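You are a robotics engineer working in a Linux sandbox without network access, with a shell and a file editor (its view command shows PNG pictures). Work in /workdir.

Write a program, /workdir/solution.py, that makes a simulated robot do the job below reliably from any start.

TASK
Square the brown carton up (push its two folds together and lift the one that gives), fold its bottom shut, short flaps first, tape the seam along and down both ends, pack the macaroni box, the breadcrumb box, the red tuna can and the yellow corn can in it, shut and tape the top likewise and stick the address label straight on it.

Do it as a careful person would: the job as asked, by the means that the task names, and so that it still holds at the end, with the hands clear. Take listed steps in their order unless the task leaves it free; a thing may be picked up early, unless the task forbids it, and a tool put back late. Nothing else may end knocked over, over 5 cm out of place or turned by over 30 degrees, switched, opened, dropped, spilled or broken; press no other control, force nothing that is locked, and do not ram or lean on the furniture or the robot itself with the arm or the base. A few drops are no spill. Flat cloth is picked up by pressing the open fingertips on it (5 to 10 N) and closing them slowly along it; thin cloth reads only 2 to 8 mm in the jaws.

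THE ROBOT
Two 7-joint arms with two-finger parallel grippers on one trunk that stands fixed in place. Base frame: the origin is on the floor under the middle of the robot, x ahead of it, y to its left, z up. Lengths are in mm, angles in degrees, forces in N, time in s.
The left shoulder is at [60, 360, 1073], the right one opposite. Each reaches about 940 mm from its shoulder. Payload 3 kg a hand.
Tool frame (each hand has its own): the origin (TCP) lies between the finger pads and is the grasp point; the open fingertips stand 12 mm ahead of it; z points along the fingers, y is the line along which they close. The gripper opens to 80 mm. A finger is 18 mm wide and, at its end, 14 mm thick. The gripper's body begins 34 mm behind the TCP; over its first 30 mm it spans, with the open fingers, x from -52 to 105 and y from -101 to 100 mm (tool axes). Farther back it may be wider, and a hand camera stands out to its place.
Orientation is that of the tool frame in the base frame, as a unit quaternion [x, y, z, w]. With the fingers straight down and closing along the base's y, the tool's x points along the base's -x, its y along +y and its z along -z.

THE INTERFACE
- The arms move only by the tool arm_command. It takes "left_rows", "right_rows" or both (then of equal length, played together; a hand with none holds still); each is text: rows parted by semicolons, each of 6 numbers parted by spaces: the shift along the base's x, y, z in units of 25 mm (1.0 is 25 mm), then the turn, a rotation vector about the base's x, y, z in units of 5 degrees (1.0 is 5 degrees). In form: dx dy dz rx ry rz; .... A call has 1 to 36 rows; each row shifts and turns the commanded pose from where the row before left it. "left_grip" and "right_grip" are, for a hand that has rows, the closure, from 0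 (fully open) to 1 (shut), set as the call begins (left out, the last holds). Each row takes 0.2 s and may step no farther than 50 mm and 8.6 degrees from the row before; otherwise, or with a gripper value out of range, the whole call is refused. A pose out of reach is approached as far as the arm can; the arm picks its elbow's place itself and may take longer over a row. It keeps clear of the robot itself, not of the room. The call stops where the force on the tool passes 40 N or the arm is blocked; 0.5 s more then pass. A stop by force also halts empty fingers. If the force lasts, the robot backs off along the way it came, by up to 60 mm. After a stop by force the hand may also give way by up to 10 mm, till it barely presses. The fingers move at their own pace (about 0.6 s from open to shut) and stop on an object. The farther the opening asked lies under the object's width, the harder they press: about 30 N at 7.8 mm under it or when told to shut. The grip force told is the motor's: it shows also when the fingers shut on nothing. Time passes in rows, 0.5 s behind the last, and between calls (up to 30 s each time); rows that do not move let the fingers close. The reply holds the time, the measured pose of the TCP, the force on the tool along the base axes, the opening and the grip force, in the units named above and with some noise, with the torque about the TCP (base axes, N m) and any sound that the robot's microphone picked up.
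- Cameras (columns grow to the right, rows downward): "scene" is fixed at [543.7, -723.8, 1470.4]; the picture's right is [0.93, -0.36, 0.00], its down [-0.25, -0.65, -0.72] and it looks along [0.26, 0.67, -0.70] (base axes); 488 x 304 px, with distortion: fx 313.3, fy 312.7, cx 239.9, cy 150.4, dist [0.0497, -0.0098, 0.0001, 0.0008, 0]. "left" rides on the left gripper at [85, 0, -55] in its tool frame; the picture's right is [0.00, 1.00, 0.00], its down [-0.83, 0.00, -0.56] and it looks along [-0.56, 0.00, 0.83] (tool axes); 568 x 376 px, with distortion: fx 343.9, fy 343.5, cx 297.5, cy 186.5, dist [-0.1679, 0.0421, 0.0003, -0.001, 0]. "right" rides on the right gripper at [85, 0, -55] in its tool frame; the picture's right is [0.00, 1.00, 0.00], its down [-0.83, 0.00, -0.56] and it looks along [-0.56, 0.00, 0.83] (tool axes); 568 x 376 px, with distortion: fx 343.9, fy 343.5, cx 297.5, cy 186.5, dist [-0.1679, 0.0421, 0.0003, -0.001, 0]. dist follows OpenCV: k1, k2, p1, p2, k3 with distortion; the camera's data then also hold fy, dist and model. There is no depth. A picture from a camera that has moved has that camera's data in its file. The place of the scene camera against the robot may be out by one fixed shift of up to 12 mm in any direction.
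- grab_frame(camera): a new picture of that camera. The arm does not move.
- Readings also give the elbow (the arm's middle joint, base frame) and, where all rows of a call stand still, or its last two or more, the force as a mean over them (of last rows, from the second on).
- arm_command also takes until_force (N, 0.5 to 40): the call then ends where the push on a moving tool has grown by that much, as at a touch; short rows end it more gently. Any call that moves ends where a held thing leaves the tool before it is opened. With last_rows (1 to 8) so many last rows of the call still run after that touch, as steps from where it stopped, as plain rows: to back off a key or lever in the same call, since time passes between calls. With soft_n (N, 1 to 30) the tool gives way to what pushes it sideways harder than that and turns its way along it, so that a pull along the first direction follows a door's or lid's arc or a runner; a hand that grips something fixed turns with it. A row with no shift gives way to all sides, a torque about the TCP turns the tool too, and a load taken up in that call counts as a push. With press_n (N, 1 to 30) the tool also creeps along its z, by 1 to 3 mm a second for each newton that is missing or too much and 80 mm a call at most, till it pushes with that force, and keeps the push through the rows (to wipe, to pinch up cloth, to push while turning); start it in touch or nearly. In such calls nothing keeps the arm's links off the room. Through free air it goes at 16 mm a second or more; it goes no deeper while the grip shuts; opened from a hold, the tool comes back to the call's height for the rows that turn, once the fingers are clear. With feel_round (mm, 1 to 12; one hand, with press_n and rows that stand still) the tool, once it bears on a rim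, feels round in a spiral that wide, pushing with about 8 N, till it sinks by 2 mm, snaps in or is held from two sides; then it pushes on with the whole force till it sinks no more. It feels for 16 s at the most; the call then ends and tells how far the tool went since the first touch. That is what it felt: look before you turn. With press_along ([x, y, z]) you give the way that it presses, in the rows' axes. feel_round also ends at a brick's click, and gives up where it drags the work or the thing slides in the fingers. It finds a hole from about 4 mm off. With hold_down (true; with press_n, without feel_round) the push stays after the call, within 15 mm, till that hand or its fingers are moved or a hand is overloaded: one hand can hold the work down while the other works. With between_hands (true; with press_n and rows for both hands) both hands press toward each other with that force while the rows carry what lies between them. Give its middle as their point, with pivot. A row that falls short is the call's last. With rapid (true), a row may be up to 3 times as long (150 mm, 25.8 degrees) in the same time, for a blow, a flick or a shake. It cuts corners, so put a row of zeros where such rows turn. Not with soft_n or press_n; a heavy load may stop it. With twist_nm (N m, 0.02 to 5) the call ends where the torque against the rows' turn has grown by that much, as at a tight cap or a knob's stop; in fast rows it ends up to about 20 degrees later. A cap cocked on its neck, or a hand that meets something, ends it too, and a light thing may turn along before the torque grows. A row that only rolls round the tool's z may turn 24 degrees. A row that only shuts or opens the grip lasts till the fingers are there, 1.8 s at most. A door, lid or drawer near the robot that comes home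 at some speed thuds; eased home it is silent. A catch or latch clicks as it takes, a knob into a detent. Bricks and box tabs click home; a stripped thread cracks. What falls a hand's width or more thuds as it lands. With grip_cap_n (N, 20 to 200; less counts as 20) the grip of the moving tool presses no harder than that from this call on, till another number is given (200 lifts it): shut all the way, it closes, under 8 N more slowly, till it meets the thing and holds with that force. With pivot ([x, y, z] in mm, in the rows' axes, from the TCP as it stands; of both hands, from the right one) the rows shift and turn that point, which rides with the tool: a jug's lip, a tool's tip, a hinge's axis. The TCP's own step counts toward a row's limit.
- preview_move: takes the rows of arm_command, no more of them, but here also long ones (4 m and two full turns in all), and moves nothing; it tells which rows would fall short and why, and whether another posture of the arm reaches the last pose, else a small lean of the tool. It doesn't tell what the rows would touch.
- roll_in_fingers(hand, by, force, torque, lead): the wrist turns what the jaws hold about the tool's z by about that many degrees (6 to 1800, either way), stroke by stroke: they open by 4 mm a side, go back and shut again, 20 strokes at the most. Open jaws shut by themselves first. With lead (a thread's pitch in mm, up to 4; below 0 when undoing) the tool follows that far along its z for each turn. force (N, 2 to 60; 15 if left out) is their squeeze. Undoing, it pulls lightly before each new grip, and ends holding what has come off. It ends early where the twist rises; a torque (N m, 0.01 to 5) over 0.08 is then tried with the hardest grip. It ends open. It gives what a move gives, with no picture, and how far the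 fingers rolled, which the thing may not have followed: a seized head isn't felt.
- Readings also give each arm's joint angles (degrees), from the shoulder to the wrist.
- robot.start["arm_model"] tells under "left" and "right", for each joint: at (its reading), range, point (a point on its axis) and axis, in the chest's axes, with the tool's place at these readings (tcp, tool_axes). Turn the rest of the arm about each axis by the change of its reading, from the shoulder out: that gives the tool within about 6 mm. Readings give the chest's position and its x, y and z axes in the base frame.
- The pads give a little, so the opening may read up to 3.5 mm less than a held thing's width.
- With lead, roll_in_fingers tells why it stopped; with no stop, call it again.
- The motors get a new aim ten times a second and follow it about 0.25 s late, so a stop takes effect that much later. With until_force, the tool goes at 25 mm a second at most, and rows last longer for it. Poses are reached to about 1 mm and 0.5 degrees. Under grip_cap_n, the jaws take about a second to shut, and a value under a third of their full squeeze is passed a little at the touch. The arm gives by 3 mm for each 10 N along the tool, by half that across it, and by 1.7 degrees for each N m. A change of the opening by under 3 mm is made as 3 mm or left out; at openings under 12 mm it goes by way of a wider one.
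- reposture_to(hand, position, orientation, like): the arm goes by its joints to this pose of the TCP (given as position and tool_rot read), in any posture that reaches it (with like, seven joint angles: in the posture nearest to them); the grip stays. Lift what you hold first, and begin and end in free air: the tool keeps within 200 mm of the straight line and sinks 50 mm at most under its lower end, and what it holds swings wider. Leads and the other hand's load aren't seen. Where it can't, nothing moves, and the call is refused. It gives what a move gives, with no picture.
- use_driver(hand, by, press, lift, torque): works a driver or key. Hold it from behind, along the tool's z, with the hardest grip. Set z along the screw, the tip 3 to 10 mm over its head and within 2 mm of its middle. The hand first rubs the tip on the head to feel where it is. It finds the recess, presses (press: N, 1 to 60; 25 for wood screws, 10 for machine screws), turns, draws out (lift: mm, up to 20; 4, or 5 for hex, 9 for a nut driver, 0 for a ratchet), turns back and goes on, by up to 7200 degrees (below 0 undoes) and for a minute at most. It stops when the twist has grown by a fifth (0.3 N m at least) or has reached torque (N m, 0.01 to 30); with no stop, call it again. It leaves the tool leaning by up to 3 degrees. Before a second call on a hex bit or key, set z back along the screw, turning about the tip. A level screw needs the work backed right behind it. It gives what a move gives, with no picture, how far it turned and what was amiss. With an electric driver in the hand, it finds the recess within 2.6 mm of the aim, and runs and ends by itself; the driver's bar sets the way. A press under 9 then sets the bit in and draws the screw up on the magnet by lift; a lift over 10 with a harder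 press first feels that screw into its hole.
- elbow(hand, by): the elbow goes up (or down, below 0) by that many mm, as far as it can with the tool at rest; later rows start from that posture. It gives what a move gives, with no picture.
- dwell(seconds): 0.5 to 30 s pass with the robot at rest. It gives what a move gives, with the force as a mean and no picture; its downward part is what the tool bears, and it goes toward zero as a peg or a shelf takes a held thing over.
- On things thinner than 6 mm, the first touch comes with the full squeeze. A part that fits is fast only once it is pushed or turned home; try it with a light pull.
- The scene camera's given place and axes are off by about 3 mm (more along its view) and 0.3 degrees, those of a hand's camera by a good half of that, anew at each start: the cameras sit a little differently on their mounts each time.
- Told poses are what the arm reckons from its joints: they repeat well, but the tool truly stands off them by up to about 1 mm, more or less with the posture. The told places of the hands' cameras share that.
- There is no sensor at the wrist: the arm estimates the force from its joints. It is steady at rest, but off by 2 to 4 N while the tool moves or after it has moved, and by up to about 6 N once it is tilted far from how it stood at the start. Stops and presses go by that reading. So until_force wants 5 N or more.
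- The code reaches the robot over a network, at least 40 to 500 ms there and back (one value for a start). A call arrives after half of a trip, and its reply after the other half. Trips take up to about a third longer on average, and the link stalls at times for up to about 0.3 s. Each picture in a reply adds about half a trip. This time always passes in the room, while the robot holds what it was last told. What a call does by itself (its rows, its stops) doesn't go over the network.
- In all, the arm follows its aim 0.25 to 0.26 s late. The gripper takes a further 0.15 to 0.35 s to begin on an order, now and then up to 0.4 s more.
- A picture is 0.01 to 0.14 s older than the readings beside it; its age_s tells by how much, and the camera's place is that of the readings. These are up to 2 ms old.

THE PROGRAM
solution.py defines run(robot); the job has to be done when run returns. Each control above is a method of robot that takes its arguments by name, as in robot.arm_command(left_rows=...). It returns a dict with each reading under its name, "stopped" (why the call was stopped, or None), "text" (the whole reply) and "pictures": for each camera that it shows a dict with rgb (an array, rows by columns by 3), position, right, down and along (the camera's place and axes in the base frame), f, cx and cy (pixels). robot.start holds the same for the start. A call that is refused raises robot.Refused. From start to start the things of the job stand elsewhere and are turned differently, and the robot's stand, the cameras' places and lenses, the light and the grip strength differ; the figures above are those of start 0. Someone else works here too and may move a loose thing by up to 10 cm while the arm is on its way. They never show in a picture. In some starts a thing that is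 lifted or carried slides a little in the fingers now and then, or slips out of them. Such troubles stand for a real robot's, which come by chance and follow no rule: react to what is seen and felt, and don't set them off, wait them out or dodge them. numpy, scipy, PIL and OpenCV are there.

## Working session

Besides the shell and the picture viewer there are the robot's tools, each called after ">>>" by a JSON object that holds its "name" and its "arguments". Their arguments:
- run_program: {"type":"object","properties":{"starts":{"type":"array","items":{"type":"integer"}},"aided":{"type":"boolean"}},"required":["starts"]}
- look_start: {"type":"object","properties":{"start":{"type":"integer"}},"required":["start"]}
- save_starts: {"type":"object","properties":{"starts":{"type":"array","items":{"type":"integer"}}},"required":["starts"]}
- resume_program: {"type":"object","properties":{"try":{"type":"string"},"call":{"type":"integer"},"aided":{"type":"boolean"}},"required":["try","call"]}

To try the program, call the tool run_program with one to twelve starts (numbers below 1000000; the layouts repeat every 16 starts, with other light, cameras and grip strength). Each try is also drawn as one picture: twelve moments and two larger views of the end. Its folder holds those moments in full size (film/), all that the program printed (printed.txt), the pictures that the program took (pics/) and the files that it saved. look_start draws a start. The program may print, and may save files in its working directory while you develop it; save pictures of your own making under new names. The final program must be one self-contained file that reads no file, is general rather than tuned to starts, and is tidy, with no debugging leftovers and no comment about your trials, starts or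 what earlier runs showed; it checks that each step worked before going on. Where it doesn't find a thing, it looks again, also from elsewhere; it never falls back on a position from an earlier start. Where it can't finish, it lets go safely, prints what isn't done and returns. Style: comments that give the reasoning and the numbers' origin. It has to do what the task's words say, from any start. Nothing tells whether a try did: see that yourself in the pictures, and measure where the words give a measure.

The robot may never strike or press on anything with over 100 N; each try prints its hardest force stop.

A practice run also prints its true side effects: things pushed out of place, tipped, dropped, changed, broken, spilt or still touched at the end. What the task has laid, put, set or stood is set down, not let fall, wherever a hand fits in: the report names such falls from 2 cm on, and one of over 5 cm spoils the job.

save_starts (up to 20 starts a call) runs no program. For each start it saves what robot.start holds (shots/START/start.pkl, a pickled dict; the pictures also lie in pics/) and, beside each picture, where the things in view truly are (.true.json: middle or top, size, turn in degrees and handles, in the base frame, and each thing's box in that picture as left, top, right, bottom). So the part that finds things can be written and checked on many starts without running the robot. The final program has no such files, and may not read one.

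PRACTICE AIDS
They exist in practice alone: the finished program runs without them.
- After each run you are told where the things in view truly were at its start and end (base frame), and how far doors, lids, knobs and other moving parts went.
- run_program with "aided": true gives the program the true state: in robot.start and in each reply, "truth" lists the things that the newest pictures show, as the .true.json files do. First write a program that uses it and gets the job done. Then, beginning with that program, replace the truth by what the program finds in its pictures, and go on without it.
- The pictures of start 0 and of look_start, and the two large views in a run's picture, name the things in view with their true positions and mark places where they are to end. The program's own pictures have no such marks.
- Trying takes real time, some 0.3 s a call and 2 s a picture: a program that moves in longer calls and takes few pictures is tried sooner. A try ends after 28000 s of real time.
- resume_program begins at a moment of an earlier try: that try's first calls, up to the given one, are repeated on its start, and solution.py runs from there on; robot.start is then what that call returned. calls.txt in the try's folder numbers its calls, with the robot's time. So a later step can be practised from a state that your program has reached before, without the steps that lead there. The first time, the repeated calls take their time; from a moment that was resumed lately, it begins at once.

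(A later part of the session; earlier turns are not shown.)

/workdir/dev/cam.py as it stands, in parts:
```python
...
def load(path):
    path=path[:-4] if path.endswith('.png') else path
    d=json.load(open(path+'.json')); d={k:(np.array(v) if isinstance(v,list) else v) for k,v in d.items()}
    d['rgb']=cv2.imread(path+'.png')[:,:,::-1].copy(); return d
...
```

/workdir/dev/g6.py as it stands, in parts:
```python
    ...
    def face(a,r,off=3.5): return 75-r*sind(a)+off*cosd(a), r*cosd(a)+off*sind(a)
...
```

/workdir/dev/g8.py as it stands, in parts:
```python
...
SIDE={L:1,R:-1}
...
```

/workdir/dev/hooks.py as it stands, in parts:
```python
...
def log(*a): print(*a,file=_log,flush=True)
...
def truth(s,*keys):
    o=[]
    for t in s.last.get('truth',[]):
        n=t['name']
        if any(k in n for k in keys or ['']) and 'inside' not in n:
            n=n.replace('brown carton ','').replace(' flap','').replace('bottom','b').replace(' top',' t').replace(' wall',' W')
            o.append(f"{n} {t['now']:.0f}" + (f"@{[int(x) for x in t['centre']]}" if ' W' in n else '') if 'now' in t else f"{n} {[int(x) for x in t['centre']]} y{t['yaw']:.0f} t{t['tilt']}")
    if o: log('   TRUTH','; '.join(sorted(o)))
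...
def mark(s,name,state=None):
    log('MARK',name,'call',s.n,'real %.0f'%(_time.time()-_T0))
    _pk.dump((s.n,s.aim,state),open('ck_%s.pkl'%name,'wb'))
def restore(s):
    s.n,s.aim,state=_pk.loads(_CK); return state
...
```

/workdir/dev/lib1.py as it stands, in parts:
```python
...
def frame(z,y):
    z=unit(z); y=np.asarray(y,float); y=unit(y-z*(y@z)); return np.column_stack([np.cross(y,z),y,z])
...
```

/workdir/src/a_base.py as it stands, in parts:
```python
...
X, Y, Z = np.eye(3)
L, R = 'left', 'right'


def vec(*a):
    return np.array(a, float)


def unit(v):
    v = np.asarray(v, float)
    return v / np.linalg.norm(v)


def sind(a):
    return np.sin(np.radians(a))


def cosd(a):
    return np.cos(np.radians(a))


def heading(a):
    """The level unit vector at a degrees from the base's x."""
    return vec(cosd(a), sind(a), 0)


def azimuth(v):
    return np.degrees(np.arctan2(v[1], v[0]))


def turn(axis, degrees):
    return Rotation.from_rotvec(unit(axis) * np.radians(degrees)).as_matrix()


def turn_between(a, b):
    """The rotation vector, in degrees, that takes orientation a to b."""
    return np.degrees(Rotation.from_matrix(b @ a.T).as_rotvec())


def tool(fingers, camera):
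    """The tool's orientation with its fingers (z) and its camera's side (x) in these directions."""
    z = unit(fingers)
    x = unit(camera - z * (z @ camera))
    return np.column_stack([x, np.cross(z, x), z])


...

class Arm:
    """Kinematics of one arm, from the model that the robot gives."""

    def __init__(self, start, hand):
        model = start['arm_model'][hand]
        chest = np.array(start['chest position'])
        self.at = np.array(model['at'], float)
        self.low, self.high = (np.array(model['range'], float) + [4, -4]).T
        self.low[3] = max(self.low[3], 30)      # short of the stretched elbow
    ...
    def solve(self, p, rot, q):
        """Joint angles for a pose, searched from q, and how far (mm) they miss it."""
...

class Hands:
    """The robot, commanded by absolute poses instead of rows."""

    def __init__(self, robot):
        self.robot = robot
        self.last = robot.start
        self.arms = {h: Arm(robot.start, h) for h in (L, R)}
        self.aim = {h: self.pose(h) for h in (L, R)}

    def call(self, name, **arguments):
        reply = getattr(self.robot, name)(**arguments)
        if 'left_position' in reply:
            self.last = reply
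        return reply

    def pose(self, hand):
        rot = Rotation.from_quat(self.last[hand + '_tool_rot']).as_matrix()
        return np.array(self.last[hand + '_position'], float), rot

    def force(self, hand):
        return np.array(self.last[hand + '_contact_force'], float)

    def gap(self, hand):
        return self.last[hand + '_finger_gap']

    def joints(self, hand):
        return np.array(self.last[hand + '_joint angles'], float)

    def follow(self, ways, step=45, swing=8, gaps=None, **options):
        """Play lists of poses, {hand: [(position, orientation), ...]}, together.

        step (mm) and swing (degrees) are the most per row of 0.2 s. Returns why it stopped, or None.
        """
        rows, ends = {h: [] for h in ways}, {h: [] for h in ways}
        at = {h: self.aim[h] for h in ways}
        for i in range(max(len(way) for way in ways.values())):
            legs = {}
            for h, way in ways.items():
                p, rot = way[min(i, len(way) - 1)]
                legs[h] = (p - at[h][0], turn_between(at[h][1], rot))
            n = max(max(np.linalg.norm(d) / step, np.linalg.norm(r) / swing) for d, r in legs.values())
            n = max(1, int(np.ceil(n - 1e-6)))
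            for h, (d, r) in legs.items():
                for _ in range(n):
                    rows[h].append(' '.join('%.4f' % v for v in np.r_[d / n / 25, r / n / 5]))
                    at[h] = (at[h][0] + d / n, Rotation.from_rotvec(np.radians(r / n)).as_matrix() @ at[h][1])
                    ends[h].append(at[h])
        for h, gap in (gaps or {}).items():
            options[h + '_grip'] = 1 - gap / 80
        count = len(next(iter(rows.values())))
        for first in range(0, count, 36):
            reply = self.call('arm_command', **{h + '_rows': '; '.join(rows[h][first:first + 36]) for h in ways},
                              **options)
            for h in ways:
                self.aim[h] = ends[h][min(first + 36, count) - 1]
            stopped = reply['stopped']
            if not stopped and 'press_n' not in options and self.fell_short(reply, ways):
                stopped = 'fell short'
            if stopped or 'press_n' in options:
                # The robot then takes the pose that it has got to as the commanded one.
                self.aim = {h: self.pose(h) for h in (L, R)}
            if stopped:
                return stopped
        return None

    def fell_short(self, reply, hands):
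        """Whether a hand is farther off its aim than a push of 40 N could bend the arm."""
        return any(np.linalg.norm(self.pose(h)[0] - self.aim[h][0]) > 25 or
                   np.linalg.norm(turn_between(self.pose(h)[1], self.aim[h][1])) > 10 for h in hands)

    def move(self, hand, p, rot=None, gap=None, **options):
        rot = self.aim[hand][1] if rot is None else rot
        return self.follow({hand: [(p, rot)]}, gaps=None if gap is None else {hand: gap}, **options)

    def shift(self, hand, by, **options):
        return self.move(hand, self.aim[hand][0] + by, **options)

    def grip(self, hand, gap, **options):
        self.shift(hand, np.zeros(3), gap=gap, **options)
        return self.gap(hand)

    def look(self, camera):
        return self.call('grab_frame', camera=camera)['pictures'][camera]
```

View /tmp/m.png

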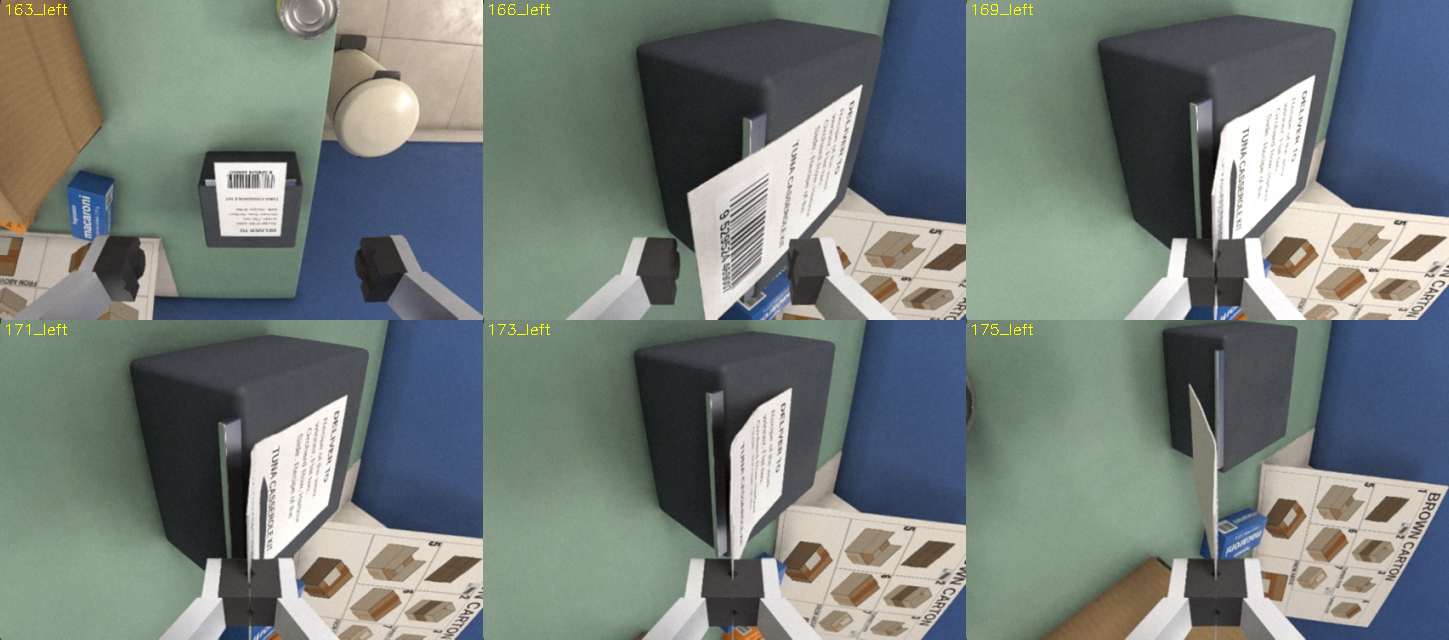

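```bash
cd /workdir && python3 - <<'E'
s=open('src/a_base.py').read()
head=s[:s.index("def tool(")]
arm=s[s.index("class Arm:"):s.index("class Hands:")]
new=head+'''def leaning(camera, lean=0, roll=0):
    """The tool pointing down, with its camera on the side of this azimuth.

    lean swings the fingers toward the camera's side, which raises the camera; roll then turns the tool
    about that level direction, which raises one finger over the other.
    """
    x = heading(camera)
    y = np.cross(-Z, x)
    return turn(x, roll) @ turn(y, lean) @ np.column_stack([x, y, -Z])


def backed(pose, by):
    """The pose drawn back along the fingers."""
    return pose[0] - by * pose[1][:, 2], pose[1]


def shifted(pose, by):
    return pose[0] + by, pose[1]


class Frame:
    """Upright axes at some place."""

    def __init__(self, origin, yaw=0.0):
        self.origin, self.yaw, self.rot = np.array(origin, float), yaw, turn(Z, yaw)

    def point(self, x, y, z):
        return self.origin + self.rot @ vec(x, y, z)

    def moved(self, x, y, z, yaw=0):
        return Frame(self.point(x, y, z), self.yaw + yaw)

    def tip(self, point, camera, lean=0, roll=0, edge=0):
        """The pose with the fingertips at this point: their middle, or their edge toward (1) or away
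        from (-1) the camera. They stand 12 mm ahead of the TCP and are 18 mm wide."""
        rot = leaning(self.yaw + camera, lean, roll)
        return self.point(*point) - 12 * rot[:, 2] - 9 * edge * rot[:, 0], rot


class Trouble(Exception):
    """A step could not be done."""


class Stopped(Trouble):
    """The robot ended a move early."""


'''+arm+'''class Hands:
    """The robot, commanded by absolute poses instead of rows."""

    def __init__(self, robot):
        self.robot = robot
        self.last = robot.start
        self.arms = {h: Arm(robot.start, h) for h in (L, R)}
        self.aim = {h: self.pose(h) for h in (L, R)}
        self.heard = ''

    def call(self, name, **arguments):
        reply = getattr(self.robot, name)(**arguments)
        if 'left_position' in reply:
            self.last = reply
        self.heard += ' '.join(line for line in reply['text'].split('\\n') if line.startswith('heard'))
        return reply

    def pose(self, hand):
        rot = Rotation.from_quat(self.last[hand + '_tool_rot']).as_matrix()
        return np.array(self.last[hand + '_position'], float), rot

    def force(self, hand):
        return np.array(self.last[hand + '_contact_force'], float)

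    def gap(self, hand):
        return self.last[hand + '_finger_gap']

    def joints(self, hand):
        return np.array(self.last[hand + '_joint angles'], float)

    def follow(self, ways, step=45, swing=8, gaps=None, **options):
        """Play lists of poses, {hand: [(position, orientation), ...]}, together.

        step (mm) and swing (degrees) are the most per row of 0.2 s.
        """
        rows, ends = {h: [] for h in ways}, {h: [] for h in ways}
        at = {h: self.aim[h] for h in ways}
        for i in range(max(len(way) for way in ways.values())):
            legs = {}
            for h, way in ways.items():
                p, rot = way[min(i, len(way) - 1)]
                legs[h] = (p - at[h][0], turn_between(at[h][1], rot))
            n = max(max(np.linalg.norm(d) / step, np.linalg.norm(r) / swing) for d, r in legs.values())
            n = max(1, int(np.ceil(n - 1e-6)))
            for h, (d, r) in legs.items():
                for _ in range(n):
                    rows[h].append(' '.join('%.4f' % v for v in np.r_[d / n / 25, r / n / 5]))
                    at[h] = (at[h][0] + d / n, Rotation.from_rotvec(np.radians(r / n)).as_matrix() @ at[h][1])
                    ends[h].append(at[h])
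        for h, gap in (gaps or {}).items():
            options[h + '_grip'] = 1 - gap / 80
        count = len(next(iter(rows.values())))
        for first in range(0, count, 36):
            reply = self.call('arm_command', **{h + '_rows': '; '.join(rows[h][first:first + 36]) for h in ways},
                              **options)
            for h in ways:
                self.aim[h] = ends[h][min(first + 36, count) - 1]
            # 40 N, the most that the arm pushes with, bend it by less than this.
            short = any(np.linalg.norm(self.pose(h)[0] - self.aim[h][0]) > 25 or
                        np.linalg.norm(turn_between(self.pose(h)[1], self.aim[h][1])) > 10 for h in ways)
            if reply['stopped'] or short:
                self.settle(ways)
                raise Stopped(reply['stopped'] or 'a pose was out of reach')

    def settle(self, hands):
        """Count the next rows from where the hands are, so that small errors don't add up."""
        for h in hands:
            self.aim[h] = self.pose(h)

    def move(self, hand, *poses, gap=None, **options):
        self.follow({hand: poses}, gaps=None if gap is None else {hand: gap}, **options)

    def shift(self, hand, by, **options):
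        self.move(hand, shifted(self.aim[hand], by), **options)

    def meets(self, hand, *poses, force=10, **options):
        """Move slowly, and tell whether the hand met something on the way and stopped there."""
        try:
            self.move(hand, *poses, until_force=force, **options)
        except Stopped:
            return True
        return False

    def grip(self, hand, gap, **options):
        self.shift(hand, np.zeros(3), gap=gap, **options)
        return self.gap(hand)

    def wait(self, seconds):
        self.call('dwell', seconds=seconds)

    def look(self, camera):
        return self.call('grab_frame', camera=camera)['pictures'][camera]

    def travel(self, goals, over, gaps=None):
        """Take hands through free air to poses: up to the height over, across, and down.

        The last joint can't go all round, so the tool's turn about the vertical is counted out in full
        instead of being taken the shortest way.
        """
        spans = {}
        for h, (p, rot) in goals.items():
            here, here_rot = self.aim[h]
            spans[h] = (self.unwound(h, here, here_rot, 180 + SIDE[h] * self.joints(h)[6]),
                        self.unwound(h, p, rot, 180 - SIDE[h] * 45))
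        count = 1 + int(max(np.linalg.norm(b - a) for a, b in spans.values()) / 8)
        ways = {}
        for h, (a, b) in spans.items():
            first, last = (vec(p[0], p[1], max(p[2], over)) for p in (self.aim[h][0], goals[h][0]))
            ways[h] = []
            for t in np.linspace(0, 1, count + 1):
                *swing, camera = a + t * (b - a)
                rot = Rotation.from_rotvec(np.radians([*swing, 0])).as_matrix() @ leaning(camera)
                ways[h].append((first + t * (last - first), rot))
            ways[h].append(goals[h])
        self.follow(ways, step=48, swing=8.4, gaps=gaps)
        self.settle(goals)

    def unwound(self, hand, p, rot, near):
        """The fingers' swing from straight down (about x and y) and the camera's azimuth, the latter
        within half a turn of near, which is counted from the direction in which the arm reaches."""
        axis = np.cross(-Z, rot[:, 2])
        sine = np.linalg.norm(axis)
        swing = axis / max(sine, 1e-9) * np.arctan2(sine, -rot[2, 2])
        camera = azimuth(Rotation.from_rotvec(-swing).apply(rot[:, 0]))
        near += azimuth(p - SHOULDER[hand])
        return vec(*np.degrees(swing[:2]), near + wrapped(camera - near))

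    def reaches(self, hand, pose):
        """Whether the arm gets to this pose, with the elbow up as it works."""
        p, rot = pose
        reach = azimuth(p - SHOULDER[hand])
        last = SIDE[hand] * (self.unwound(hand, p, rot, 180 - SIDE[hand] * 45)[2] - reach - 180)
        return self.arms[hand].solve(p, rot, vec(-SIDE[hand] * reach, 50, 0, 80, 0, 50, last))[1] < 1
'''
new=new.replace("L, R = 'left', 'right'\n","L, R = 'left', 'right'\nSIDE = {L: 1, R: -1}\nSHOULDER = {h: np.array([60, 360 * SIDE[h], 1073.0]) for h in (L, R)}\n")
new=new.replace('''def turn(axis''','''def wrapped(a, period=360):
    return (a + period / 2) % period - period / 2


def turn(axis''')
open('src/a_base.py','w').write(new)
E
grep -h "heard" runs/026_start11/*.txt | head -3 | cut -c1-300; sed -n 1,12p runs/026_start11/printed.txt | cut -c1-300; grep -h "stopped\|UF" runs/01[0-3]*/log.txt | cut -c1-330 | head -5; cut -c1-200 runs/013_start11/log.txt | head -30
```

```text
#114 t242 r e3.7/0.8 744.4 -130.8 1131.9 F -0.7 0.5 6.5 T -0.38 -0.19 -0.67 g21.8 q -20 35 30 88 77 77 49 heard: rip, rip, rip, rip
#117 t251 r e2.2/1.0 473.3 -131.5 1104.2 F -1.7 0.1 3.0 T -0.50 -0.23 -0.55 g21.8 q -29 -9 31 145 94 92 1 heard: rip, rip, rip, rip
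#118 t259 r e2.7/1.5 396.0 -130.8 971.2 F -7.9 0.3 -2.3 T -0.43 0.92 -0.66 g21.8 q -29 3 33 157 92 87 -43 heard: rip, rip
#6 e7.5/0.2 t15.7 l [723.3, -60.0, 772.5] F [0.4, 0.4, -0.9] T [-0.14, -0.03, 0.16] gap 80.0 0.1 q [15, 66, 22, 64, -9, 44, -59] stopped in row 1 (left hand): UF
#10 e7.7/0.5 t19.6 r [730.6, -249.7, 946.2] F [-2.9, 0.3, -0.5] T [-0.38, -0.01, -0.64] gap 21.8 43.0 q [-19, 48, 13, 88, 75, 89, 9] stopped in row 7 (right hand): UF
#3 t5 r e15.1/0.1 722.3 -199.5 775.1 F 0.2 -1.5 1.3 T 0.12 -0.03 -0.03 g80.0 q 10 47 3 93 -4 39 16 right joints allow a turn about the tool's z of: [130.0, -250.0] | stopped in row 1 (right hand): UF
#3 t5 r e14.5/0.2 723.7 -199.3 774.5 F 0.5 0.6 0.5 T -0.07 0.09 -0.11 g80.1 q 11 47 2 93 -2 39 15 right joints allow a turn about the tool's z of: [130.0, -250.0] | stopped in row 1 (right hand): UF
#2 t5 r e14.9/0.1 723.0 -199.2 774.9 F -0.4 -2.0 0.7 T 0.17 -0.11 -0.07 g80.0 q 10 47 3 93 -4 39 16 stopped in row 1 (right hand): UF
#1 t3 r e1.4/0.2 723.0 -199.4 791.3 F -0.5 -0.9 1.9 T 0.09 -0.11 -0.09 g80.0 q 10 45 3 94 -3 40 16 
#1 t3 l e0.7/0.4 599.5 50.5 950.2 F 0.1 0.4 -0.7 T 0.08 -0.11 0.12 g80.0 q 12 21 18 109 -9 50 -54 
#2 t5 r e14.9/0.1 723.0 -199.2 774.9 F -0.4 -2.0 0.7 T 0.17 -0.11 -0.07 g80.0 q 10 47 3 93 -4 39 16 stopped in row 1 (right hand): UF
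#3 t6 r e4.8/0.3 723.4 -199.1 774.7 F -3.8 -2.8 9.6 T 0.04 -0.06 -0.10 g80.0 q 10 47 3 93 -4 39 16 
#4 t7 r e5.2/0.5 679.7 -199.0 774.8 F 2.8 -0.8 7.4 T 0.05 -0.10 -0.05 g80.0 q 11 41 3 105 -4 33 17 
#5 t8 r e0.7/0.0 677.3 -199.2 869.8 F -0.5 -0.8 0.6 T -0.06 -0.04 0.00 g80.0 q 10 30 4 107 -3 42 16 
#6 pic right
   TRUTH back W 178@[681, -275, 761]; back b 0; back t 0; brown carton [681, -125, 752] y-90 t0; front b 0; front t 0; left W 2@[681, -90, 758]; left b 0; left t 0
#7 t12 l e1.7/0.3 678.9 0.6 768.1 F 0.4 -0.5 -0.6 T 0.02 -0.09 0.19 g48.0 q 18 54 14 83 -14 43 -52 
#7 t12 r e0.4/0.4 677.7 -401.2 775.2 F -0.3 -0.2 1.0 T -0.08 -0.12 -0.06 g48.0 q 8 39 -12 109 15 32 75 
#8 t14 l e13.1/1.0 681.5 -7.1 763.4 F -3.5 24.8 4.0 T 0.04 0.02 -0.42 g48.2 q 19 56 13 80 -14 45 -52 
#8 t14 r e13.4/0.6 677.9 -393.4 772.1 F 0.1 -24.5 1.5 T -0.34 -0.01 -0.10 g48.1 q 10 40 -13 109 15 31 77 
#9 t16 l e4.0/0.1 679.5 -5.7 763.5 F -0.5 5.4 -1.0 T -0.04 -0.12 -0.04 g48.1 q 19 55 13 81 -14 44 -52 
#9 t16 r e3.6/0.3 677.8 -380.9 827.4 F 0.0 -6.7 0.9 T -0.12 -0.16 -0.24 g48.1 q 12 33 -14 111 13 36 79 
#10 t19 l e6.1/1.1 680.8 -0.8 765.2 F -1.9 10.6 2.5 T -0.76 -0.27 -0.15 g48.0 q 18 54 14 83 -14 42 -53 
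#10 t19 r e5.0/0.4 677.9 -323.8 897.0 F 1.1 -9.9 0.1 T 0.01 -0.10 -0.29 g48.0 q 18 25 -15 111 9 43 87 
#11 pic right
   TRUTH back W 123@[682, -206, 885]; left W 57@[683, -55, 818]
#13 t25 r e1.4/0.3 677.5 -398.1 798.2 F -1.2 -1.0 0.7 T 0.07 -0.08 -0.08 g48.0 q 10 36 -13 110 15 34 76 
#14 t27 l e0.4/0.1 678.3 1.6 862.9 F -0.3 -0.1 -1.8 T -0.04 -0.05 0.10 g48.0 q 16 44 16 86 -12 50 -53 
#15 pic left
   TRUTH back W 160@[681, -268, 806]; left W 20@[681, -87, 781]
MARK ajar call 15 real 54
#16 t31 l e0.9/0.3 516.7 -164.3 771.4 F -0.4 -1.0 -3.1 T -0.09 -0.41 0.27 g60.0 q 112 88 -61 105 23 5 75 
#17 pic left
   TRUTH back W 160@[681, -268, 806]; left W 20@[681, -87, 781]
#18 t32 l e1.1/0.2 560.6 -164.9 771.3 F -0.3 -1.4 -2.3 T -0.05 -0.27 0.24 g60.0 q 105 88 -61 99 22 5 74 
#19 t34 l e5.8/0.3 560.7 -164.7 767.1 F -1.0 0.5 8.4 T 0.07 -0.34 0.28 g60.1 q 105 89 -61 98 22 5 74 
#20 pic left
   TRUTH back W 160@[681, -268, 806]; back b 0; back t 0; front b -0; front t 0; left W 20@[681, -87, 781]; left b 0; left t 0; right b -0
```

```bash
cd /workdir && cat > src/b_model.py <<'E'
# Sizes in mm, measured on the things themselves.
TABLE = 750.0                   # the table top's height
LENGTH, WIDTH, FLAP = 220, 150, 75      # the carton's inside, and the length of its flaps
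CARD = 3.4                      # the card's thickness
WALL = 101                      # from hinge to hinge; the short flaps' hinges lie a card's thickness lower
UPENDED_RIM = TABLE + 177       # the long flaps' hinges while the carton stands on its open top flaps
UPRIGHT_RIM = TABLE + 104.5     # and while it stands on its taped bottom
LABEL = (114, 76)
FEEDER_TOP = TABLE + 75

MACARONI, BREADCRUMBS, TUNA, CORN = 'macaroni box', 'breadcrumb box', 'tuna can', 'corn can'
BOXES, CANS = (BREADCRUMBS, MACARONI), (TUNA, CORN)
SIZES = {MACARONI: (110, 54, 40), BREADCRUMBS: (90, 50, 34), TUNA: (55, 55, 38), CORN: (55, 55, 42)}


class Block(Frame):
    """An upright box or cylinder, with its axes at the middle of its foot."""

    def __init__(self, frame, size, cylinder=False):
        super().__init__(frame.origin, frame.yaw)
        self.size, self.cylinder = size, cylinder

    def at(self, frame):
        return Block(frame, self.size, self.cylinder)

    def outline(self):
        """Points round its foot and its top."""
        length, width, height = self.size
        if self.cylinder:
            ring = [heading(a) * width / 2 for a in range(0, 360, 10)]
        else:
            ring = [vec(*p, 0) * (length, width, 0) for t in np.linspace(-0.5, 0.5, 6)
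                    for p in ((t, -0.5), (t, 0.5), (-0.5, t), (0.5, t))]
        return np.vstack([ring, ring + height * Z]) @ self.rot.T + self.origin

    def distance(self, points):
        """Roughly how far the nearest of these points lies outside it."""
        x, y, z = ((points - self.origin) @ self.rot).T
        length, width, height = self.size
        aside = np.hypot(x, y) - width / 2 if self.cylinder else np.maximum(abs(x) - length / 2, abs(y) - width / 2)
        return np.maximum(aside, abs(z - height / 2) - height / 2).min()

    def grasp(self, camera, lean, roll, depth, along=0):
        """The pose with the fingertips this far below its top, and this far from its middle toward the
        camera's side. What bears is the pads' last 10 mm, whose middle is 7 mm ahead of the TCP."""
        rot = leaning(camera, lean, roll)
        return self.origin + (self.size[2] - depth + 5) * Z + along * heading(camera) - 7 * rot[:, 2], rot


def hand_parts(gap):
    """The hand as boxes: ranges of the tool's x and y, and of the distance behind the fingertips."""
    fingers = [((-9, 9), sorted((s * gap / 2, s * (gap / 2 + thick))), d)
               for s in (-1, 1) for thick, d in ((14, (0, 18)), (24, (25, 46)))]
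    body, camera, bracket, wrist = (((-24, 24), (-101, 101), (46, 105)), ((64, 106), (-21, 21), (46, 88)),
                                    ((-52, 31), (-18, 18), (62, 102)), ((-44, 44), (-44, 44), (115, 200)))
    return fingers + [body, camera, bracket, wrist]


def hand_points(pose, gap):
    """Points through the whole hand, less than 25 mm apart."""
    grids = [np.meshgrid(*(np.linspace(a, b, 2 + int((b - a) / 25)) for a, b in part)) for part in hand_parts(gap)]
    x, y, d = np.hstack([np.reshape(grid, (3, -1)) for grid in grids])
    return np.column_stack([x, y, 12 - d]) @ pose[1].T + pose[0]
E
cat > src/j_job.py <<'E'
def on_flap(angle, radius, off=CARD):
    """The point on a flap's outer face, as (outward, up) from its hinge; angle is 0 upright, 90 shut."""
    return off * cosd(angle) - radius * sind(angle), off * sind(angle) + radius * cosd(angle)


def from_side(frame, hand, x, out, up, pitch, edge=-1, yaw=0):
    """The hand comes from its own side, camera on top, with the fingers pitch degrees under the level.
    out is counted from the frame toward that side."""
    return frame.tip((x, SIDE[hand] * out, up), yaw - 90 * SIDE[hand], 90 - pitch, edge=edge)


class Job:
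    """The steps of the job, and what is known of the table."""

    def __init__(self, robot):
        self.hands = Hands(robot)
        self.things = {}            # Blocks by name: the goods, and what else a hand has to keep off
        self.near_edge = self.left_edge = None
        self.flat = None            # the middle of the flat carton
        self.work = None            # where the carton is worked on: the middle of its foot
        self.carton = None          # the squared carton: the middle of its rim, x along the seam
        self.gun = self.label = None

    def steps(self):
        return [('find the things', self.survey),
                ('make room for the carton', self.make_room),
                ('square the carton up', self.square_up),
                ('stand it bottom up', self.upend),
                ('fold the short bottom flaps', self.crease_short_flaps),
                ('turn its seam toward the robot', self.swing_round),
                ('shut the bottom', self.shut_bottom),
                ('tape the bottom', self.tape),
                ('stand it upright', self.stand_upright),
                ('open its top wide', self.open_top),
                ('pack the macaroni box', self.pack_macaroni),
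                ('pack the breadcrumb box', self.pack_breadcrumbs),
                ('pack the tuna can', self.pack_tuna),
                ('pack the corn can', self.pack_corn),
                ('shut the top', self.shut_top),
                ('tape the top', self.tape),
                ('stick the label on', self.stick_label)]

    # Looking

    def survey(self):
        """Find everything from high over the table."""
        hands = self.hands
        hands.travel({L: (vec(590, 130, 1130), leaning(180)), R: (vec(590, -380, 1130), leaning(180))}, 1130,
                     gaps={L: 80, R: 80})
        views = [hands.look(L), hands.look(R)]
        self.near_edge, self.left_edge = see_table(views)
        self.set_flat(see_flat(views))
        for name in SIZES:
            self.things[name] = see_goods(views, name)
        self.gun, self.label = see_gun(views), see_label(views)
        self.things['gun'] = Block(self.gun.moved(92, 0, -29), (310, 125, 62))
        self.things['feeder'] = Block(self.label.moved(72, 0, -75), (145, 120, 76))

    def set_flat(self, flat):
        self.flat = flat
        self.things['carton'] = Block(flat, (2 * FLAP + WALL, LENGTH + WIDTH, 12))

    def view(self, target, along, tilt, distance):
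        """The pose from which the hand's camera looks at the target, along an azimuth and tilted from
        straight down. The camera itself is set at 34 degrees to the fingers."""
        rot = leaning(along + 180, 34 - tilt)
        return target - distance * (heading(along) * sind(tilt) - Z * cosd(tilt)) - rot @ vec(85, 0, -55), rot

    def look_at_carton(self, which=(L, R)):
        target = self.carton.point(10, 0, -45)
        self.hands.travel({h: self.view(target, -45 * SIDE[h], 40, 460) for h in which}, self.carton.origin[2] + 170,
                          gaps={h: 80 for h in which})
        return [self.hands.look(h) for h in which]

    def check_carton(self, flaps, which=(L, R)):
        """Measure where the carton stands."""
        self.carton = see_carton(self.look_at_carton(which), self.carton, flaps)

    def park(self, hand):
        return vec(520, self.work.origin[1] + 340 * SIDE[hand], 1100), leaning(180)

    def travel_alone(self, hand, pose, over, gap=None):
        """One hand goes to work while the other gets out of its way."""
        other = L if hand == R else R
        self.hands.travel({hand: pose, other: self.park(other)}, over, gaps=None if gap is None else {hand: gap})

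    # Moving the goods

    def clearance(self, points, but):
        return min(thing.distance(points) for name, thing in self.things.items() if name not in but)

    def fits(self, hand, pose, gap, but, aside=0):
        """Whether the hand gets down to this pose and away again, with a few mm to spare."""
        hover = shifted(backed(pose, 90), aside * Y)
        for p in (pose, backed(pose, 25), hover, shifted(hover, 50 * Z)):
            points = hand_points(p, gap)
            if points[:, 2].min() < TABLE + 2 or self.clearance(points, but) < 3:
                return False
        return self.hands.reaches(hand, shifted(pose, 3 * unit(pose[0] - SHOULDER[hand])))

    def pick(self, hand, name, choose, over, aside=0):
        """Take a thing. choose() gives the grasp for where it lies, as Block.grasp takes it."""
        hands = self.hands
        gap = SIZES[name][1] + 16
        for _ in range(5):
            thing, grasp = self.things[name], choose()
            self.travel_alone(hand, shifted(backed(thing.grasp(*grasp), 90), aside * Y), over, gap=80)
            # Someone may have moved it meanwhile, so the last look counts.
            seen = self.things[name] = see_goods([hands.look(hand)], name, thing)
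            turned = 0 if seen.cylinder else wrapped(seen.yaw - thing.yaw, 180)
            if np.linalg.norm(seen.origin - thing.origin) > 8 or abs(turned) > 8:
                continue
            grasp = (grasp[0] + turned, *grasp[1:])
            pose = seen.grasp(*grasp)
            hands.move(hand, backed(pose, 35), gap=gap)
            if not hands.meets(hand, pose) and -5 < hands.grip(hand, 0) - SIZES[name][1] < 12:
                hands.move(hand, shifted(pose, 20 * Z), shifted(backed(pose, 70), 20 * Z + aside * Y), step=20)
                return grasp
            hands.grip(hand, 80)
            hands.move(hand, backed(pose, 90))
        raise Trouble('could not take hold of the ' + name)

    def set_down(self, hand, name, thing, pose, over):
        hands = self.hands
        hands.travel({hand: shifted(pose, 25 * Z)}, over)
        hands.meets(hand, pose, force=7)
        hands.grip(hand, SIZES[name][1] + 14)
        hands.move(hand, backed(hands.aim[hand], 70), step=25)
        self.things[name] = thing

    def shift_goods(self, hand, name, spots):
        """Move a thing to the first of these places that the hand can take it to."""
        gap, depth = SIZES[name][1] + 16, SIZES[name][2] / 2 - 1
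        plan = []

        def ways(thing, cameras):
            # Leaning and rolling add to the reach, but rolled pads lie askew on the thing.
            options = [(camera, lean, roll, depth) for camera in cameras for lean in (0, 12, 24, 35)
                       for roll in ((0,) if thing.cylinder else (0, -5, 5, -10, 10, -15, 15))]
            return sorted(options, key=lambda grasp: grasp[1] + 8 * abs(grasp[2]))

        def sides(thing):
            return (90, 120, 60, 150, 30, 180, 0, -30, 210) if thing.cylinder else (thing.yaw, thing.yaw + 180)

        def choose():
            for _ in range(4):
                thing = self.things[name]
                for grasp in ways(thing, sides(thing)):
                    if self.fits(hand, thing.grasp(*grasp), gap, [name]):
                        for goal in map(thing.at, spots):
                            for camera in sides(goal):
                                pose = goal.grasp(camera, *grasp[1:])
                                if self.fits(hand, pose, gap, [name]):
                                    plan[:] = goal, pose
                                    return grasp
                self.pull_nearer(name, hand)
            raise Trouble('found no way to move the ' + name)

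        self.pick(hand, name, choose, TABLE + 150)
        self.set_down(hand, name, *plan, TABLE + 150)

    def pull_nearer(self, name, to_hand):
        """Slide a thing that can't be gripped toward a shoulder, with the fingertips on its top: card
        holds to them better than to the table. Leaning by 45 degrees, the hand reaches farthest."""
        hands, thing = self.hands, self.things[name]

        def on_top(hand, by, up=0):
            reach = Frame(thing.origin + by, azimuth(thing.origin - SHOULDER[hand]))
            return reach.tip((-4, 0, thing.size[2] + up), 0, 45, edge=-1)

        moves = [heading(a) * length for a in range(0, 360, 15) for length in (20, 35, 50, 65)]
        moves = [by for by in moves if all(self.clearance(thing.outline() + by * t, [name]) > 8 for t in (0.6, 1))]
        moves.sort(key=lambda by: np.linalg.norm(thing.origin + by - SHOULDER[to_hand]))
        able = [h for h in (to_hand, L, R) if hands.reaches(h, on_top(h, 0, -3))]
        by = next((by for by in moves if able and hands.reaches(able[0], on_top(able[0], by, -3))), None)
        if by is None:
            raise Trouble('the %s is out of reach' % name)
        hand = able[0]
        self.travel_alone(hand, backed(on_top(hand, 0), 90), TABLE + 150, gap=80)
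        seen = see_goods([hands.look(hand)], name, thing)
        if np.linalg.norm(seen.origin - thing.origin) < 8:
            hands.move(hand, on_top(hand, 0, 12), gap=0)
            # Aimed 3 mm too low, the arm presses with about 6 N.
            hands.move(hand, on_top(hand, 0, -3), on_top(hand, by, -3), step=6)
            hands.move(hand, on_top(hand, by, 20), backed(on_top(hand, by, 20), 70), step=25)
            hands.grip(hand, 80)
            seen = see_goods([hands.look(hand)], name, thing.at(Frame(thing.origin + by, thing.yaw)))
        self.things[name] = seen

    def make_room(self):
        """Bring the flat carton to where both hands reach all round it, and the goods to where they
        can still be taken once the carton stands in front of them."""
        # The left fold stays put in squaring; with it farther right, the left hand would not reach
        # down into the carton. The flaps end just over the table's edge, where a hand can get low.
        fold = max(self.flat.origin[1] + 185, -70)
        self.work = Frame((self.near_edge + 120, fold - LENGTH / 2, TABLE))
        for name in sorted(CANS, key=lambda name: -self.things[name].origin[1]):
            can = self.things[name].origin
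            if can[1] < fold + 80 or not self.hands.reaches(L, self.things[name].grasp(90, 0, 0, 12)):
                self.shift_goods(L, name, self.can_spots(name, fold))
        self.line_up(min([fold] + [self.things[name].outline()[:, 1].min() - 10 for name in BOXES
                                   if self.things[name].origin[0] < self.work.origin[0] + 150]))
        # Behind the right end of the flat carton there is room for one box only, so they are stacked.
        self.shift_goods(R, BREADCRUMBS, [self.work.moved(160, y, 0, 90) for y in (-145, -155, -165)])
        self.shift_goods(R, MACARONI, [self.things[BREADCRUMBS].moved(0, 0, SIZES[BREADCRUMBS][2])])
        self.line_up(fold)

    def can_spots(self, name, fold):
        """Free places left of the carton, the farthest from it first, up to 130 mm."""
        spots = [Frame((x, y, TABLE)) for x in self.near_edge + np.arange(40, 220, 15)
                 for y in np.arange(self.left_edge - 33, fold + 60, -12)]
        spots = [spot for spot in spots if self.clearance(spot.point(0, 0, 20)[None], [name, 'carton']) > 55]
        return sorted(spots, key=lambda spot: 4 * abs(spot.origin[1] - fold - 130) + spot.origin[0])[:12]

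    def line_up(self, fold):
        """Slide the flat carton, by two fingertips on its middle, until its left fold lies at this y."""
        hands = self.hands
        goal = Frame((self.work.origin[0], fold - 185, TABLE))
        for _ in range(4):
            self.travel_alone(R, self.view(self.flat.point(25, 0, 0), 0, 25, 370), TABLE + 150, gap=80)
            self.set_flat(see_flat([hands.look(R)], self.flat))
            if np.linalg.norm(self.flat.origin - goal.origin) < 5 and abs(self.flat.yaw) < 2:
                return
            hands.travel({R: self.flat.tip((0, 0, 30), 180)}, TABLE + 100)
            if not hands.meets(R, self.flat.tip((0, 0, 0), 180), force=6):
                raise Trouble('did not feel the flat carton')
            press = hands.aim[R][0][2] - 12 - TABLE - 5
            pulled = Frame((goal.origin[0], self.flat.origin[1], TABLE))
            hands.move(R, *(f.tip((0, 0, press), 180) for f in (self.flat, pulled, goal)), step=15, swing=3)
            hands.shift(R, 30 * Z)
            self.set_flat(goal)
        raise Trouble('the flat carton would not be lined up')

    # Setting the carton up

    def square_up(self):
        """Push the folds together and lift the right one, which gives; then bend the carton well past
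        square, since the creases spring back by a third."""
        hands = self.hands
        fold = self.flat.moved(0, 185, 0)

        def left(push, up=0):
            return fold.tip((-8, -push, 1.1 + up), 90, -1.5, edge=-1)

        def right(angle, push, up=0):
            """On the right fold, which swings round the far end of the lower long wall; past square,
            the fingertips come to lie on the short wall, 135 mm from its foot."""
            radius = WIDTH if angle <= 90 else 135
            out, high = -radius * cosd(angle), radius * (sind(angle) - 1) + WIDTH
            return fold.tip((0, out - LENGTH + push, 3.8 + high + up), 90, edge=1)

        hands.travel({L: left(-7, 60), R: right(2, -7, 60)}, TABLE + 150, gaps={L: 48, R: 48})
        hands.follow({L: [left(-7, 4)], R: [right(2, -7, 4)]})
        # 14 mm too far on each side, the arms press with 25 N, enough for the fingertips to lift by.
        hands.follow({L: [left(-7), left(14)], R: [right(2, -7), right(2, 14)]}, step=4)
        angles = [*range(4, 25, 2), *range(27, 62, 3)]
        pushes = np.interp(angles, [8, 25, 40], [14, 3, 0])
        hands.follow({L: [left(push) for push in pushes], R: [right(*a) for a in zip(angles, pushes)]}, step=10)
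        hands.wait(3)
        hands.move(R, *(right(angle, -7) for angle in range(54, 10, -6)))

        # It now stays ajar. The left fingers go in from the table's edge and hold the lowest flap down.
        def pin(x, up):
            return fold.tip((x, -WIDTH, up), 180, -60, edge=1)

        hands.travel({L: pin(-156, 7.5)}, TABLE + 120, gaps={L: 60})
        hands.move(L, pin(-112, 6.5), step=10)
        hands.move(L, pin(-112, -2.5), step=3)
        hands.move(R, *(right(angle, 0) for angle in range(21, 142, 6)), step=20)
        hands.wait(10)
        hands.move(R, *(right(angle, -5) for angle in range(141, 70, -8)))
        hands.move(L, pin(-112, 6.5), pin(-165, 7.5), step=20)
        self.carton = fold.moved(2, -111, WIDTH + 2 * CARD)

    def quarter_turn(self, start, half, grip, roll, goal):
        """Clamp the carton between the fingertips of both hands and tip it forward by 90 degrees.

        start and goal lie under its middle, half is half its size, grip is (x, z) from its middle and
        roll is the hands' turn at the start, chosen so that they stay over the things on the table.
        """
        hands = self.hands

        def poses(angle, out, lift=0):
            share = angle / 90
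            foot = Frame(start.origin + share * (goal.origin - start.origin), start.yaw * (1 - share))
            middle = foot.point(0, 0, lift + half[0] * sind(angle) + half[2] * cosd(angle))
            both = {}
            for h in (L, R):
                rot = foot.rot @ turn(Y, angle + roll) @ leaning(-90 * SIDE[h], 68)
                touch = middle + foot.rot @ turn(Y, angle) @ vec(grip[0], SIDE[h] * (half[1] + out), grip[1])
                both[h] = touch - 12 * rot[:, 2] - 9 * rot[:, 0], rot
            return both

        def follow(*stages, **options):
            hands.follow({h: [poses(*stage)[h] for stage in stages] for h in (L, R)}, **options)

        hands.travel(poses(0, 40), TABLE + 260, gaps={L: 36, R: 36})
        follow((0, 12))
        # Aimed 4 mm into the carton, each hand presses with about 6 N; it weighs 1 N.
        follow((0, -4), step=5)
        follow(*((angle, -4, 15) for angle in range(0, 91, 6)), step=20)
        follow((90, -4), step=5)
        follow((90, 40), step=10)

    def upend(self):
        goal = self.work.moved(-18, 0, 0)
        self.look_at_carton()
        self.quarter_turn(self.carton.moved(0, 0, -WIDTH - 2 * CARD),
                          (FLAP + WALL / 2 + 1, LENGTH / 2 + CARD, WIDTH / 2 + CARD), (-12, 42), -38, goal)
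        self.carton = goal.moved(0, 0, UPENDED_RIM - TABLE, -90)

    def crease_short_flaps(self):
        """Fold both short flaps in at once, so that the light carton isn't pushed away, and hold them
        past shut until the creases have set. The hands' bodies stay outside the upright long flaps."""
        self.check_carton('open')
        hands, hinges = self.hands, self.carton.moved(0, 0, -CARD, 90)

        def poses(inward, up, pitch):
            return {h: from_side(hinges, h, 0, LENGTH / 2 - inward, up, pitch) for h in (L, R)}

        def follow(*stages, **options):
            hands.follow({h: [poses(*stage)[h] for stage in stages] for h in (L, R)}, **options)

        hands.travel(poses(-40, 45, 22), TABLE + 300, gaps={L: 50, R: 50})
        follow((-15, 45, 22))
        follow((-4, 45, 22), (12, 44, 22), (24, 38, 22), (26, 20, 25), (24, 4, 28), (21, -9, 32), (19, -12, 35),
               (17, -17, 40), step=6)
        hands.wait(20)
        follow((20, 30, 30), (-30, 50, 30), step=15)

    def swing_round(self):
        """Turn the carton by its near long flap, so that the hands can come at both long flaps from the
        sides and the gun can run along the seam toward the robot."""
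        self.check_carton('creased')
        hands, start = self.hands, self.carton

        def on_near_flap(share, up=53):
            middle = start.origin + share * (self.work.origin - start.origin) * (1, 1, 0)
            return Frame(middle, start.yaw * (1 - share)).tip((0, -77, up - 12), 180)

        self.travel_alone(R, on_near_flap(0, 113), TABLE + 320, gap=30)
        hands.move(R, on_near_flap(0))
        if hands.grip(R, 0) < 1:
            raise Trouble('missed the long flap')
        hands.move(R, *(on_near_flap(share) for share in np.linspace(0, 1, 16)))
        hands.grip(R, 30)
        hands.move(R, on_near_flap(1, 113))
        self.carton = self.work.moved(0, 0, UPENDED_RIM - TABLE)

    def spread_long_flaps(self, angle):
        """Bend both long flaps outward, out of the hands' way; a good half of the angle stays."""
        hands = self.hands

        def poses(out, up):
            return {h: self.carton.tip((0, SIDE[h] * (WIDTH / 2 + out), up), 90 * SIDE[h], -8, edge=1) for h in (L, R)}

        def follow(*stages, **options):
            hands.follow({h: [poses(*stage)[h] for stage in stages] for h in (L, R)}, **options)

        hands.travel(poses(70, 130), self.carton.origin[2] + 140, gaps={L: 50, R: 50})
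        follow((-10, 100), (-10, 58))
        follow(*(on_flap(-a, 58, 0) for a in np.linspace(5, angle, 8)), step=8)
        hands.wait(3)
        follow(*(on_flap(-a, 58, -6) for a in (60, 40, 20)), (30, 120))

    def shut_bottom(self):
        self.check_carton('creased')
        self.spread_long_flaps(65)
        self.check_carton('spread')
        self.shut_long_flaps(-42)

    def shut_long_flaps(self, spread):
        """Fold the long flaps over the short ones. The left hand is left holding both down."""
        hands, carton = self.hands, self.carton

        def push(hand, x, angle, off=CARD):
            """On a long flap's outer face. The fingertips don't slide on card, so they follow its arc;
            the hand steepens as the flap sinks, and then bears with its lower edge."""
            pitch = np.interp(angle, [45, 85], [15, 36])
            edge = 1 if angle < pitch else -1
            out, up = on_flap(angle, 61 + 9 * edge, off)
            return from_side(carton, hand, x, WIDTH / 2 + out, up, pitch, edge)

        def hold(angle, up=0):
            """Across the seam at the near end, with one finger on each long flap."""
            out, high = on_flap(angle, 55)
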